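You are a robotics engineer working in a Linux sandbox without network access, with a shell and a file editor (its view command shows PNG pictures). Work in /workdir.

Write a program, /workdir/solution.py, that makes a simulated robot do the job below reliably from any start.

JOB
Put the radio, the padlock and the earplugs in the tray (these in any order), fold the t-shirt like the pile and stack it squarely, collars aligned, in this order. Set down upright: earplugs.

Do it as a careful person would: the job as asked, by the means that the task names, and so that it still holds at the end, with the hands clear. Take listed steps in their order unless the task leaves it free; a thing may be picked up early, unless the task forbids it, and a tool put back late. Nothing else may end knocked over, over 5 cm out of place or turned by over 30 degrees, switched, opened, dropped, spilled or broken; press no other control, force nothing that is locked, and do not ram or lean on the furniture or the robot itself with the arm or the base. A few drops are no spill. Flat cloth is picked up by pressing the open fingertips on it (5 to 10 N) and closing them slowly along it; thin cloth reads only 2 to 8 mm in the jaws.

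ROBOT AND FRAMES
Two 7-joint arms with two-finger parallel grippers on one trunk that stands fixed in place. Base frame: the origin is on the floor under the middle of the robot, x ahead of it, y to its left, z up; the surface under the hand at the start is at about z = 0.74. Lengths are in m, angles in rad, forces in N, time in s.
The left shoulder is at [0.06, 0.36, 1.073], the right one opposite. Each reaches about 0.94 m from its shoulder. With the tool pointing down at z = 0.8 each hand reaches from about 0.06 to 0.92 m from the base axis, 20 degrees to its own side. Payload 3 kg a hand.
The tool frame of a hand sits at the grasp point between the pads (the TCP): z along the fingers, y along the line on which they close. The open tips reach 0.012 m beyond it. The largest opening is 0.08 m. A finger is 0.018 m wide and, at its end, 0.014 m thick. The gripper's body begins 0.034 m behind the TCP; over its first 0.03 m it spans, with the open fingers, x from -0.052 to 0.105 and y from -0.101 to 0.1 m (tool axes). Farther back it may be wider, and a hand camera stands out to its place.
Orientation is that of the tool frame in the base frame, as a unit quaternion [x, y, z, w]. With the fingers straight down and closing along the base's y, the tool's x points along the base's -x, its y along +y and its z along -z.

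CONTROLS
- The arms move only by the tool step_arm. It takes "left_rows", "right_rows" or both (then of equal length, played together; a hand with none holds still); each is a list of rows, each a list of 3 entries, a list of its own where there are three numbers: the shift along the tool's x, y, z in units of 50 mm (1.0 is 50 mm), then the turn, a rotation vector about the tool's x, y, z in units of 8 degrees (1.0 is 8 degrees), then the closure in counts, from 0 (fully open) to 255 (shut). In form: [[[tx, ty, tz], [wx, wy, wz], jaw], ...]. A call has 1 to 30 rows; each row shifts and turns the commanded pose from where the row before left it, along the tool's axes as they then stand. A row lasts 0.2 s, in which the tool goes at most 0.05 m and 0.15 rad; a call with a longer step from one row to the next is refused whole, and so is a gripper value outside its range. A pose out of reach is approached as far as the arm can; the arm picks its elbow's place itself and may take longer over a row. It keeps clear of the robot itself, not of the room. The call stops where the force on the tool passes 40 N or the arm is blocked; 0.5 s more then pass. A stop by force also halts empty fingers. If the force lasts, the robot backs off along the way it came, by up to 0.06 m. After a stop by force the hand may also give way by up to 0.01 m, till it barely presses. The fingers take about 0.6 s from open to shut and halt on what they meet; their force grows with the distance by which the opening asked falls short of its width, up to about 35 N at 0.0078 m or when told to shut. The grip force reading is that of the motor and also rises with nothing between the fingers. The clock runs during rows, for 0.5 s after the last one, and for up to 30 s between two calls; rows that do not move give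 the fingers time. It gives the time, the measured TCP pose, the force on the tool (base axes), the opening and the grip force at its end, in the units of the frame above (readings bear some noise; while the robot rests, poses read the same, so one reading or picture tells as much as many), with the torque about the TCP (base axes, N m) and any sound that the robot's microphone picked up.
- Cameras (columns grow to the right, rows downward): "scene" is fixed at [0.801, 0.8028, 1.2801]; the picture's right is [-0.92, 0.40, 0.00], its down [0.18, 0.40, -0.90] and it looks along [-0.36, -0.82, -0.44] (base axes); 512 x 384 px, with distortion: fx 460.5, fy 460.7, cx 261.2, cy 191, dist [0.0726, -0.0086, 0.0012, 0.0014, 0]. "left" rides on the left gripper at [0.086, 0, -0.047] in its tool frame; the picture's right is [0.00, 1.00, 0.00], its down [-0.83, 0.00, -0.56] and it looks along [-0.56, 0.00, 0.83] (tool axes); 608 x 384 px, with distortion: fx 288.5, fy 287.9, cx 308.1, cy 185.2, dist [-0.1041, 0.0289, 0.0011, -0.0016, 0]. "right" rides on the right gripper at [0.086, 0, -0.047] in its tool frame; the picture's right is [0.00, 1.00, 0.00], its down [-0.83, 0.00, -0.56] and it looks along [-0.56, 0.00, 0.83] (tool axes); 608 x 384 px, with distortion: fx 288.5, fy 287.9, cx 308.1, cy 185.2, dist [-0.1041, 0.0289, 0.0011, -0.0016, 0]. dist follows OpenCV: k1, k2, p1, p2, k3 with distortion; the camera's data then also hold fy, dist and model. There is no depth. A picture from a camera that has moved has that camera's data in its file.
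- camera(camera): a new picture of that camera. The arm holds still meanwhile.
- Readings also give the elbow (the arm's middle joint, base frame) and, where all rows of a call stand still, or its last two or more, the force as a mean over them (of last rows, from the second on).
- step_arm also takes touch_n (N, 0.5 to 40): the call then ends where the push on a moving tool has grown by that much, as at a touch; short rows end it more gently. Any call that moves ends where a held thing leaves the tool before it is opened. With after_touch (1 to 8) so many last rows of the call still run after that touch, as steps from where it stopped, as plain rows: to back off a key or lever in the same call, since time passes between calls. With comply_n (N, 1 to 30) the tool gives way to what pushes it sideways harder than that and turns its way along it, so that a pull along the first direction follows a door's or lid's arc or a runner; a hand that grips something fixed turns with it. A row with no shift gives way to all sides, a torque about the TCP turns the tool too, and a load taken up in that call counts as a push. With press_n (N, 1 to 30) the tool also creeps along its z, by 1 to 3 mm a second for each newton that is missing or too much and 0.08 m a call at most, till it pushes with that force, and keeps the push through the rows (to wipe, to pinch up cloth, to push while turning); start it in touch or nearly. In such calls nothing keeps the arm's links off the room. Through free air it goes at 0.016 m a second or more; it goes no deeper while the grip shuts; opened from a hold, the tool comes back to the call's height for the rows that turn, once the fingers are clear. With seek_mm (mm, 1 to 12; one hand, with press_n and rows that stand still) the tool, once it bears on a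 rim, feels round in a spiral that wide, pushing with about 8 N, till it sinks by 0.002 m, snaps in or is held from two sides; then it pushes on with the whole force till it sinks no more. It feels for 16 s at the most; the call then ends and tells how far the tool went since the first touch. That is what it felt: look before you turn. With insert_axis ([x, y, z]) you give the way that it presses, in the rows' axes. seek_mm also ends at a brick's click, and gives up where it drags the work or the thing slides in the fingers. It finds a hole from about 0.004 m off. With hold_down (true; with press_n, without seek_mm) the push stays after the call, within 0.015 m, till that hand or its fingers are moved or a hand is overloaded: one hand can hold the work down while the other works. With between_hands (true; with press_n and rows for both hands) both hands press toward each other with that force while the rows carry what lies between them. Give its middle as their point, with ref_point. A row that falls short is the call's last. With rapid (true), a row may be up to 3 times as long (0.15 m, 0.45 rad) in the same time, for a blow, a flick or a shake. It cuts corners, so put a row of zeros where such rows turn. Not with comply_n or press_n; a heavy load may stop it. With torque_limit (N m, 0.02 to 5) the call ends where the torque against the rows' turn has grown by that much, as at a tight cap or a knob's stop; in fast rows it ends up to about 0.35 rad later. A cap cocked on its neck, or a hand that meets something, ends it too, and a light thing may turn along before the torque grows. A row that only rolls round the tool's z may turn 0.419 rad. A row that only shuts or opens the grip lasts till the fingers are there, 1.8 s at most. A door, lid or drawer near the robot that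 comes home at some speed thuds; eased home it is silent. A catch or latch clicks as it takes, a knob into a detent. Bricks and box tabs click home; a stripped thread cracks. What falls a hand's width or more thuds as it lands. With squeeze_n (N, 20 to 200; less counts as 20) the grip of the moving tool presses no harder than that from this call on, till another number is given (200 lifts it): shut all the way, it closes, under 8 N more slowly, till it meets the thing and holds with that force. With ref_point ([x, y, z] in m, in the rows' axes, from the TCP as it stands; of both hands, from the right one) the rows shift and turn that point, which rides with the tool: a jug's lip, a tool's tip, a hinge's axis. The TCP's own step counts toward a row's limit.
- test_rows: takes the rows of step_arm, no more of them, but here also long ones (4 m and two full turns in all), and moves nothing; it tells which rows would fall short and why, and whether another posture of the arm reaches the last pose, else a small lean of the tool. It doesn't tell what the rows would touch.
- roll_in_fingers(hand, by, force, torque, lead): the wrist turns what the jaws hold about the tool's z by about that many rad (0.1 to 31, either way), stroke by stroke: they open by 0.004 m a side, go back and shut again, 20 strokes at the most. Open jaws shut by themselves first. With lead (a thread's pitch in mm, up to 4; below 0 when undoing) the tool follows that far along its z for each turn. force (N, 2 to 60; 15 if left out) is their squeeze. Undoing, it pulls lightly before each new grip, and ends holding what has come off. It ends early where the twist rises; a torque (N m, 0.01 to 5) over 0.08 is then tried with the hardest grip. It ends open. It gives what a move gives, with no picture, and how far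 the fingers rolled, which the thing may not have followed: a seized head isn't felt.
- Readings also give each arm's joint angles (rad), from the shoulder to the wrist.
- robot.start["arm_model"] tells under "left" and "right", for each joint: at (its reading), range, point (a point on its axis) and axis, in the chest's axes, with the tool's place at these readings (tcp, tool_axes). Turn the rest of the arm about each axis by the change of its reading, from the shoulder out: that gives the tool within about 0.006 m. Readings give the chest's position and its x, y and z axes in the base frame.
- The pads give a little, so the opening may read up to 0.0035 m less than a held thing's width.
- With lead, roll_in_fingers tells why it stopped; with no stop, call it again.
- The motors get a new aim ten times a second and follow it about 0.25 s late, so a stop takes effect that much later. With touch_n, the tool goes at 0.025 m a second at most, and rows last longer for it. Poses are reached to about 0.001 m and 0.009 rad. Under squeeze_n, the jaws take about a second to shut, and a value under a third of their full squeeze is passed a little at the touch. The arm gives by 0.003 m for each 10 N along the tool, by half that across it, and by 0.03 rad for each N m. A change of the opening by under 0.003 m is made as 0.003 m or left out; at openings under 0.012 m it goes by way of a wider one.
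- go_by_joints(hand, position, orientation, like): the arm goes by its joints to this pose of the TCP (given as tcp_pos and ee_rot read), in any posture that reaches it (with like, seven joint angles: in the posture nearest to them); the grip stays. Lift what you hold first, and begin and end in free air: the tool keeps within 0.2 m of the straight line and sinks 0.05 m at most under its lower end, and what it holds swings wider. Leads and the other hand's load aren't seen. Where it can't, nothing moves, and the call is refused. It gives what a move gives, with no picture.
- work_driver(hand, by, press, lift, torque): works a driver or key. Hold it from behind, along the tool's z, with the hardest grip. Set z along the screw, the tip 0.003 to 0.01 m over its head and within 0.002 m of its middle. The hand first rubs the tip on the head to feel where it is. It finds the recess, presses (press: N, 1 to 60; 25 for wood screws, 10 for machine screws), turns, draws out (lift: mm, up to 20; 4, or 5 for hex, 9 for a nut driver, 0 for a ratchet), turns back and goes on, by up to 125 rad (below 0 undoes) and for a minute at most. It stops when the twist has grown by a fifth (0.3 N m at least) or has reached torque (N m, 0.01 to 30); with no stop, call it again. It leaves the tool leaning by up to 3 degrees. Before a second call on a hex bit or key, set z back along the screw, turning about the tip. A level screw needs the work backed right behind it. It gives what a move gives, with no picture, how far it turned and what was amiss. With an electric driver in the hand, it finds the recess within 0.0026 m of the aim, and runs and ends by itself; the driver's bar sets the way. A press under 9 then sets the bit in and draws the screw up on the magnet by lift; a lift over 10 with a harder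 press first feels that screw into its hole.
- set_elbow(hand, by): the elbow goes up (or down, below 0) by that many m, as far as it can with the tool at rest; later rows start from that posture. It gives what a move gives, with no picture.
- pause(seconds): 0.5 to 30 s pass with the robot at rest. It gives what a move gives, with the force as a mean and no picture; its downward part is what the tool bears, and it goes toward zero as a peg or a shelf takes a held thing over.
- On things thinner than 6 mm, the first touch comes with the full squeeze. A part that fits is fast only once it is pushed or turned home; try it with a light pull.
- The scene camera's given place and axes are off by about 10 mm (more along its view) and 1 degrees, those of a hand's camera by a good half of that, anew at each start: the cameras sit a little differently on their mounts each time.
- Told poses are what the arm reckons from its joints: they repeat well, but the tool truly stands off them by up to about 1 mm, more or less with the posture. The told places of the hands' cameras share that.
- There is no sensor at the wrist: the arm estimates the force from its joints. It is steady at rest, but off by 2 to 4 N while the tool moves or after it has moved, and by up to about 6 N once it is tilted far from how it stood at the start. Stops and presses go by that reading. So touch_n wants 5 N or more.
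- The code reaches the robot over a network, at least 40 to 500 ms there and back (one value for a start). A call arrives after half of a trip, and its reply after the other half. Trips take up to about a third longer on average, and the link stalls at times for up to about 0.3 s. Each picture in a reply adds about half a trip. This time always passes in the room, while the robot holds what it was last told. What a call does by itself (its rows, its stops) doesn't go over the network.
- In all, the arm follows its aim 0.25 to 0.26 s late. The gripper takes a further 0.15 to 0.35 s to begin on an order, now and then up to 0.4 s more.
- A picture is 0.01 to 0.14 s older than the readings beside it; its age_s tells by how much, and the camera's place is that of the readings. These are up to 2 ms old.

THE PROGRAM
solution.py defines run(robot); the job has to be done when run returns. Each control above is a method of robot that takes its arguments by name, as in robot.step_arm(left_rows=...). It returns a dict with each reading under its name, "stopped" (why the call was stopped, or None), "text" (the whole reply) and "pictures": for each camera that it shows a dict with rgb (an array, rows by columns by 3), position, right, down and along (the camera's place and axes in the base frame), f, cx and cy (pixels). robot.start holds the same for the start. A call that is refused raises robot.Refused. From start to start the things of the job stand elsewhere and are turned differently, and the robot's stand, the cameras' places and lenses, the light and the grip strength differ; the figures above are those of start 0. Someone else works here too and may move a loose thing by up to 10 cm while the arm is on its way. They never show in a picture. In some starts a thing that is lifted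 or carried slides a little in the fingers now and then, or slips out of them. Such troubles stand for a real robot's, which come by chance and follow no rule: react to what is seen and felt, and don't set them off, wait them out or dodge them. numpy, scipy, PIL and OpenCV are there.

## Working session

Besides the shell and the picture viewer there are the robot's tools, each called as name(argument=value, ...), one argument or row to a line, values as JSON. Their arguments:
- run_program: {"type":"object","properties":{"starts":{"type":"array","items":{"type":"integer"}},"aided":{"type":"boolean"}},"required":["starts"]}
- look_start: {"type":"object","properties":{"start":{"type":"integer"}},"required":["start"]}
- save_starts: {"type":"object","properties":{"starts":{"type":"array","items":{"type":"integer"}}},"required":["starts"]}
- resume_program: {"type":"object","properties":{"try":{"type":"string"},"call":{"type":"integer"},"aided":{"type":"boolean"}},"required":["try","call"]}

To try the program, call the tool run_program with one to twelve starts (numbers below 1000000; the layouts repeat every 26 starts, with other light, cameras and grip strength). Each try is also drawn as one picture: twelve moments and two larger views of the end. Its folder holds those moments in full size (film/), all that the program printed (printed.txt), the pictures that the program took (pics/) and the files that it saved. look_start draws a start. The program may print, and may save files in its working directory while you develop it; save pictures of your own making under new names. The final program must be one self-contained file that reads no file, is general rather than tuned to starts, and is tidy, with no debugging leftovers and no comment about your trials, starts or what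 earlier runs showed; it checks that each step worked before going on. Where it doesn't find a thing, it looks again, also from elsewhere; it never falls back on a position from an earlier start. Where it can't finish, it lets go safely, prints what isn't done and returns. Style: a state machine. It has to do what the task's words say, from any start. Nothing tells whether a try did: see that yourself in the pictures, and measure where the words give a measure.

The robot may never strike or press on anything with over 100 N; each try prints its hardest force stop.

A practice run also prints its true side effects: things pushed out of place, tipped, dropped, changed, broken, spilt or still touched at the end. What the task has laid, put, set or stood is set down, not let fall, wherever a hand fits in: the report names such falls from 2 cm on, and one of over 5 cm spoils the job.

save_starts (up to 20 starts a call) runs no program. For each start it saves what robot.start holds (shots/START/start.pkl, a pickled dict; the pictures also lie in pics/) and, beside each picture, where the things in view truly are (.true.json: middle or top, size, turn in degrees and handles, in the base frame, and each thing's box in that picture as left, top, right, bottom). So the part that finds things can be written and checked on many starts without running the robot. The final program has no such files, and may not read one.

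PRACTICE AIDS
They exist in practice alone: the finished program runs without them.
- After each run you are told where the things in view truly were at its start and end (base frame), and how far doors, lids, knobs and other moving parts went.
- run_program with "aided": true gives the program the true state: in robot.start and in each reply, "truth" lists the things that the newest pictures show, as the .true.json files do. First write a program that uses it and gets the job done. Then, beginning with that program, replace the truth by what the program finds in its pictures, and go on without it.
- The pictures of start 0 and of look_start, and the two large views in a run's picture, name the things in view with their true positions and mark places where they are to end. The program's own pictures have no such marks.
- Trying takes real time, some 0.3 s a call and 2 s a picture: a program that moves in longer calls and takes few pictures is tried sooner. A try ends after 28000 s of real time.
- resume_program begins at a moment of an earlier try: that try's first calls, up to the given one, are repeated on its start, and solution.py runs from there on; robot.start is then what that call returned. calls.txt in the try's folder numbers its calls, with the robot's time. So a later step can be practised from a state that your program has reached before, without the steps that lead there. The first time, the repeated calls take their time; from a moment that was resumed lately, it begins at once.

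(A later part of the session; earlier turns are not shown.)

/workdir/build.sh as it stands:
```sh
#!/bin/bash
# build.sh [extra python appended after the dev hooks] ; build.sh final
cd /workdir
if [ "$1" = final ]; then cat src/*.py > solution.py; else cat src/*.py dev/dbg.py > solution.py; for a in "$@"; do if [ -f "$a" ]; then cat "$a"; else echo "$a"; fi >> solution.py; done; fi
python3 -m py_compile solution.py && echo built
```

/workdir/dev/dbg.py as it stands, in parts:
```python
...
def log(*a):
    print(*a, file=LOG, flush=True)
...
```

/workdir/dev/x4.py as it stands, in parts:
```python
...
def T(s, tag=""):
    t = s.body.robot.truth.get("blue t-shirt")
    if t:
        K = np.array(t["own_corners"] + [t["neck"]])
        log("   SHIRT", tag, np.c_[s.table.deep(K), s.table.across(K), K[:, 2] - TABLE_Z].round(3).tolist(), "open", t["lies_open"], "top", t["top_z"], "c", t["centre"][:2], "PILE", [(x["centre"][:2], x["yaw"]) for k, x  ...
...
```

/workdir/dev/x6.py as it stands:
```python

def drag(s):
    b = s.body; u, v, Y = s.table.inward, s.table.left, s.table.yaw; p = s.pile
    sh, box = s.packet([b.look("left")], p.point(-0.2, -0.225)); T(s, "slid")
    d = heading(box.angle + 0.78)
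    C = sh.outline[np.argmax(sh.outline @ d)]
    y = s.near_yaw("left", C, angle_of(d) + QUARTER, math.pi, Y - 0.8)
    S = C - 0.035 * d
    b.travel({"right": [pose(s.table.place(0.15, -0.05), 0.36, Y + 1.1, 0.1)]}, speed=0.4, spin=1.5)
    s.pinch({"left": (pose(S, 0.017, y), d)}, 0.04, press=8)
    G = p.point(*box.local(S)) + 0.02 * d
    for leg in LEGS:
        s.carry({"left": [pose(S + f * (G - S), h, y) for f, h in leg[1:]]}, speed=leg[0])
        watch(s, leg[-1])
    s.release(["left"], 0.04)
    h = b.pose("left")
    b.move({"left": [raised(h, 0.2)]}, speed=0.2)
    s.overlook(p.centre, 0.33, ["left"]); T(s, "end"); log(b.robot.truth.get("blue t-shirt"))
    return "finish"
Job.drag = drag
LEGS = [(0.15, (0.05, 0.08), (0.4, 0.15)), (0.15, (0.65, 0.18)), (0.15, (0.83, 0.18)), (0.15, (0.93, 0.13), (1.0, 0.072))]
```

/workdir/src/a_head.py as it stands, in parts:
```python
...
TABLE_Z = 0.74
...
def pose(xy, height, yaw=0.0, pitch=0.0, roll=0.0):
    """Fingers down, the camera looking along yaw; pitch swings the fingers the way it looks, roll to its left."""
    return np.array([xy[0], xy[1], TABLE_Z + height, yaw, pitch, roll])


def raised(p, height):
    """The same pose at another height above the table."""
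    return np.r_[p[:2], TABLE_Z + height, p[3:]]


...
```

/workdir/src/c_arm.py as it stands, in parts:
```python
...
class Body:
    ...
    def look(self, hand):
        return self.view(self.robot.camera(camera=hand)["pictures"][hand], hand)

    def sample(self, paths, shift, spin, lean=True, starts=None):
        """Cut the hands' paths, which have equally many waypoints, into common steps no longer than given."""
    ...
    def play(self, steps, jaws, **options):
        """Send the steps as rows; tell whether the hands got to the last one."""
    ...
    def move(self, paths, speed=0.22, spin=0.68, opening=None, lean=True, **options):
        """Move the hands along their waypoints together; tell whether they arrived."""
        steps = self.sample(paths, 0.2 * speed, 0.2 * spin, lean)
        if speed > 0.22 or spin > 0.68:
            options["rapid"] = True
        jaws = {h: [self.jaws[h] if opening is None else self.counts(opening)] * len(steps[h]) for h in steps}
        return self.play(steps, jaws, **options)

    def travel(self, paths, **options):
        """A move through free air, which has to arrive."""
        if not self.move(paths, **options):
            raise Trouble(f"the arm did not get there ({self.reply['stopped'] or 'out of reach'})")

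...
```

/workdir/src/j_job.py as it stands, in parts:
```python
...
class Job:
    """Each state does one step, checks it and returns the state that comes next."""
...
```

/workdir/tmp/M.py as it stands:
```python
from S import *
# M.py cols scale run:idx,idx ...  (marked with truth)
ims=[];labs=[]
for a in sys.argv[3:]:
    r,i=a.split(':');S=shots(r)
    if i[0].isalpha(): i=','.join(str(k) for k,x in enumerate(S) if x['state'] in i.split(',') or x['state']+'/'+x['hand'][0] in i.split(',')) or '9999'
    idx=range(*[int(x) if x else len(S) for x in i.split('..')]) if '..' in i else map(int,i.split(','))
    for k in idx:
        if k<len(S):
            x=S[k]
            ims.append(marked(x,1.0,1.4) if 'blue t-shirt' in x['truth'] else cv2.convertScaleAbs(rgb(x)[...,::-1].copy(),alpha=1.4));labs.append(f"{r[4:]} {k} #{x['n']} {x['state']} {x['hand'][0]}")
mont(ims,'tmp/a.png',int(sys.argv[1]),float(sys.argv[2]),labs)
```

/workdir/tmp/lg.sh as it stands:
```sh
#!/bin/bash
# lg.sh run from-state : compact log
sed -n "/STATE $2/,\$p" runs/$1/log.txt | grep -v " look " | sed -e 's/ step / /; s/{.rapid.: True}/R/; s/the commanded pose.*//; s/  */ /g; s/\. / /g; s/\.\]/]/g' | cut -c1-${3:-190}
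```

```bash
cd /workdir && cat > dev/x7.py <<'E'

def slide2(s, h, start, path, force, height):
    b = s.body
    b.travel({h: [raised(start, height + 0.08), raised(start, height + 0.04)]}, speed=0.35, spin=1.6, opening=0.08)
    b.move({h: [raised(start, height)]}, speed=0.15)
    here = b.pose(h)
    steps = b.sample({h: [raised(p, here[2] - TABLE_Z) for p in path]}, 0.01, 0.07)[h]
    b.play({h: [here] * 3 + steps}, {h: [b.jaws[h]] * (3 + len(steps))}, press_n=force)
    b.move({h: [raised(b.pose(h), 0.3)]}, speed=0.3)
    b.look(h)
def nudge(s):
    b = s.body
    log("pile", s.pile.centre, s.pile.angle, s.pile.half)
    c = np.array([0.596, 0.44])
    s.slide2("left", pose(c, 0, -1.57), [pose(c + (0, 0.03), 0, -1.57)], 3, 0.066); T(s, "slid"); log(b.robot.truth["blue t-shirt"])
    c = c + (0, 0.03)
    s.slide2("left", pose(c, 0, -1.57), [pose(c, 0, -1.57 - 0.3)], 3, 0.066); T(s, "twisted"); log(b.robot.truth["blue t-shirt"])
    s.slide2("left", pose(c, 0, -1.57), [pose(c + (0.025, 0), 0, -1.57 + 0.15)], 3, 0.066); T(s, "both"); log(b.robot.truth["blue t-shirt"])
    return "finish"
Job.nudge = nudge; Job.slide2 = slide2
E
./build.sh dev/x4.py dev/x5.py dev/x6.py dev/x7.py 'RESUME=("013_start12",138,"nudge",155)'; tail -4 runs/013_start12/calls.txt | cut -c1-200
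```

```text
built
152 299.2 s step_arm
153 300.8 s step_arm
154 305.8 s go_by_joints
155 306.1 s camera
```

resume_program(
  try="013_start12",
  call=155,
  aided=true,
)

```text
start 12: the program ran to its end; ended at 329 s after 15 calls; force stops 0; side effects: none; picture: runs/014_start12/film.png
truly, at the start (base frame, m): radio middle [0.348, -0.288, 0.755], turned 147.0 degrees; shirt tray top [0.54, -0.4, 0.744], turned -90.0 degrees; padlock middle [0.351, -0.09, 0.75], turned 116.0 degrees; earplugs middle [0.404, 0.324, 0.762], turned -136.0 degrees; blue t-shirt middle [0.484, 0.048, 0.77], its own corners (two of the hem, then the upper outer ends) [[0.407, 0.071, 0.742], [0.472, 0.02, 0.744], [0.47, -0.037, 0.741], [0.432, 0.139, 0.741]], the middle of its top edge [0.583, 0.02, 0.749], 18% lying open; tray middle [0.54, -0.4, 0.76], turned -90.0 degrees; folded blue t-shirt middle [0.601, 0.466, 0.771], turned -88.0 degrees; folded blue t-shirt middle [0.61, 0.471, 0.75], turned -90.0 degrees
truly, at the end (base frame, m): radio middle [0.576, -0.41, 0.759], turned -180.0 degrees; shirt tray top [0.54, -0.4, 0.744], turned -90.0 degrees; padlock middle [0.494, -0.434, 0.754], turned 89.0 degrees; earplugs middle [0.497, -0.386, 0.766], turned -91.0 degrees; blue t-shirt middle [0.611, 0.445, 0.794], its own corners (two of the hem, then the upper outer ends) [[0.72, 0.511, 0.792], [0.689, 0.421, 0.802], [0.633, 0.348, 0.767], [0.568, 0.513, 0.799]], the middle of its top edge [0.736, 0.463, 0.78], 29% lying open; folded blue t-shirt middle [0.611, 0.469, 0.771], turned -85.0 degrees; folded blue t-shirt middle [0.623, 0.477, 0.75], turned -88.0 degrees; licence key case middle [0.47, 0.657, 0.748], turned 3.0 degrees; bus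 coupler middle [0.355, 0.657, 0.748], turned -2.0 degrees
Not done: the t-shirt not folded and stacked
```

```bash
cd /workdir && export PYTHONPATH=$PYTHONPATH:tmp && tmp/lg.sh 014_start12 nudge 330; python3 tmp/M.py 2 1.2 013_start12:5 014_start12:0..
```

```text
STATE nudge after #155 cpu 0.6
pile [0.595 0.461] 0.017151403097704687 [0.11 0.1 ]
 #156 [307.9|126] n=4 R l:[0.595 0.441 0.846] g79.6 F[-1 1 -1] 
 #157 [309.2|130] n=2 l:[0.597 0.44 0.805] g79.6 F[-1 1 0] 
 #158 [311.2|149] n=6 {'press_n': 3} l:[0.596 0.469 0.799] g79.6 F[ 1 -2 0] 
 #159 [313.2|163] n=5 R l:[0.595 0.468 1.04 ] g79.6 F[0 1 1] 
 SHIRT slid [[0.468, 0.506, 0.052], [0.435, 0.421, 0.06], [0.38, 0.345, 0.027], [0.316, 0.506, 0.058], [0.48, 0.461, 0.043]] open 0.29 top 0.818 c [0.595, 0.444] PILE [([0.601, 0.469], -88.0), ([0.609, 0.474], -91.0)]
{'name': 'blue t-shirt', 'centre': [0.595, 0.444, 0.794], 'corners': [[0.492, 0.551, 0.789], [0.505, 0.331, 0.786], [0.719, 0.369, 0.787], [0.701, 0.543, 0.807]], 'top_z': 0.818, 'own_corners': [[0.706, 0.509, 0.792], [0.673, 0.424, 0.8], [0.618, 0.348, 0.767], [0.554, 0.508, 0.798]], 'lies_open': 0.29, 'neck': [0.718, 0.464, 0.
 #161 [315.4|167] n=4 R l:[0.596 0.472 0.845] g79.6 F[ 1 2 -1] 
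 #162 [316.6|170] n=2 l:[0.596 0.47 0.806] g79.6 F[-0 2 -2] 
 #163 [319.0|194] n=8 {'press_n': 3} l:[0.596 0.469 0.799] g79.6 F[1 1 2] 
 #164 [320.8|208] n=5 R l:[0.596 0.469 1.038] g79.6 F[-1 2 -2] 
 SHIRT twisted [[0.47, 0.499, 0.051], [0.434, 0.415, 0.062], [0.378, 0.344, 0.027], [0.32, 0.513, 0.059], [0.481, 0.456, 0.043]] open 0.28 top 0.818 c [0.596, 0.446] PILE [([0.601, 0.469], -88.0), ([0.609, 0.474], -91.0)]
{'name': 'blue t-shirt', 'centre': [0.596, 0.446, 0.794], 'corners': [[0.497, 0.561, 0.79], [0.501, 0.336, 0.792], [0.717, 0.365, 0.786], [0.706, 0.536, 0.806]], 'top_z': 0.818, 'own_corners': [[0.708, 0.502, 0.791], [0.672, 0.418, 0.802], [0.616, 0.347, 0.767], [0.558, 0.515, 0.799]], 'lies_open': 0.28, 'neck': [0.719, 0.459, 0
 #166 [323.0|212] n=4 R l:[0.597 0.47 0.846] g79.6 F[-1 1 -2] 
 #167 [324.2|216] n=2 l:[0.596 0.47 0.806] g79.6 F[-0 0 -1] 
 #168 [326.2|233] n=6 {'press_n': 3} l:[0.621 0.47 0.799] g79.4 F[-2 -0 0] 
 #169 [328.1|245] n=5 R l:[0.62 0.471 1.037] g79.6 F[-1 1 -4] 
 SHIRT both [[0.482, 0.508, 0.052], [0.451, 0.418, 0.062], [0.395, 0.345, 0.027], [0.33, 0.511, 0.059], [0.498, 0.46, 0.04]] open 0.29 top 0.818 c [0.611, 0.445] PILE [([0.611, 0.469], -85.0), ([0.623, 0.477], -88.0)]
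{'name': 'blue t-shirt', 'centre': [0.611, 0.445, 0.794], 'corners': [[0.505, 0.554, 0.794], [0.52, 0.332, 0.795], [0.743, 0.376, 0.794], [0.717, 0.546, 0.803]], 'top_z': 0.818, 'own_corners': [[0.72, 0.511, 0.792], [0.689, 0.421, 0.802], [0.633, 0.348, 0.767], [0.568, 0.513, 0.799]], 'lies_open': 0.29, 'neck': [0.736, 0.463, 0.
```

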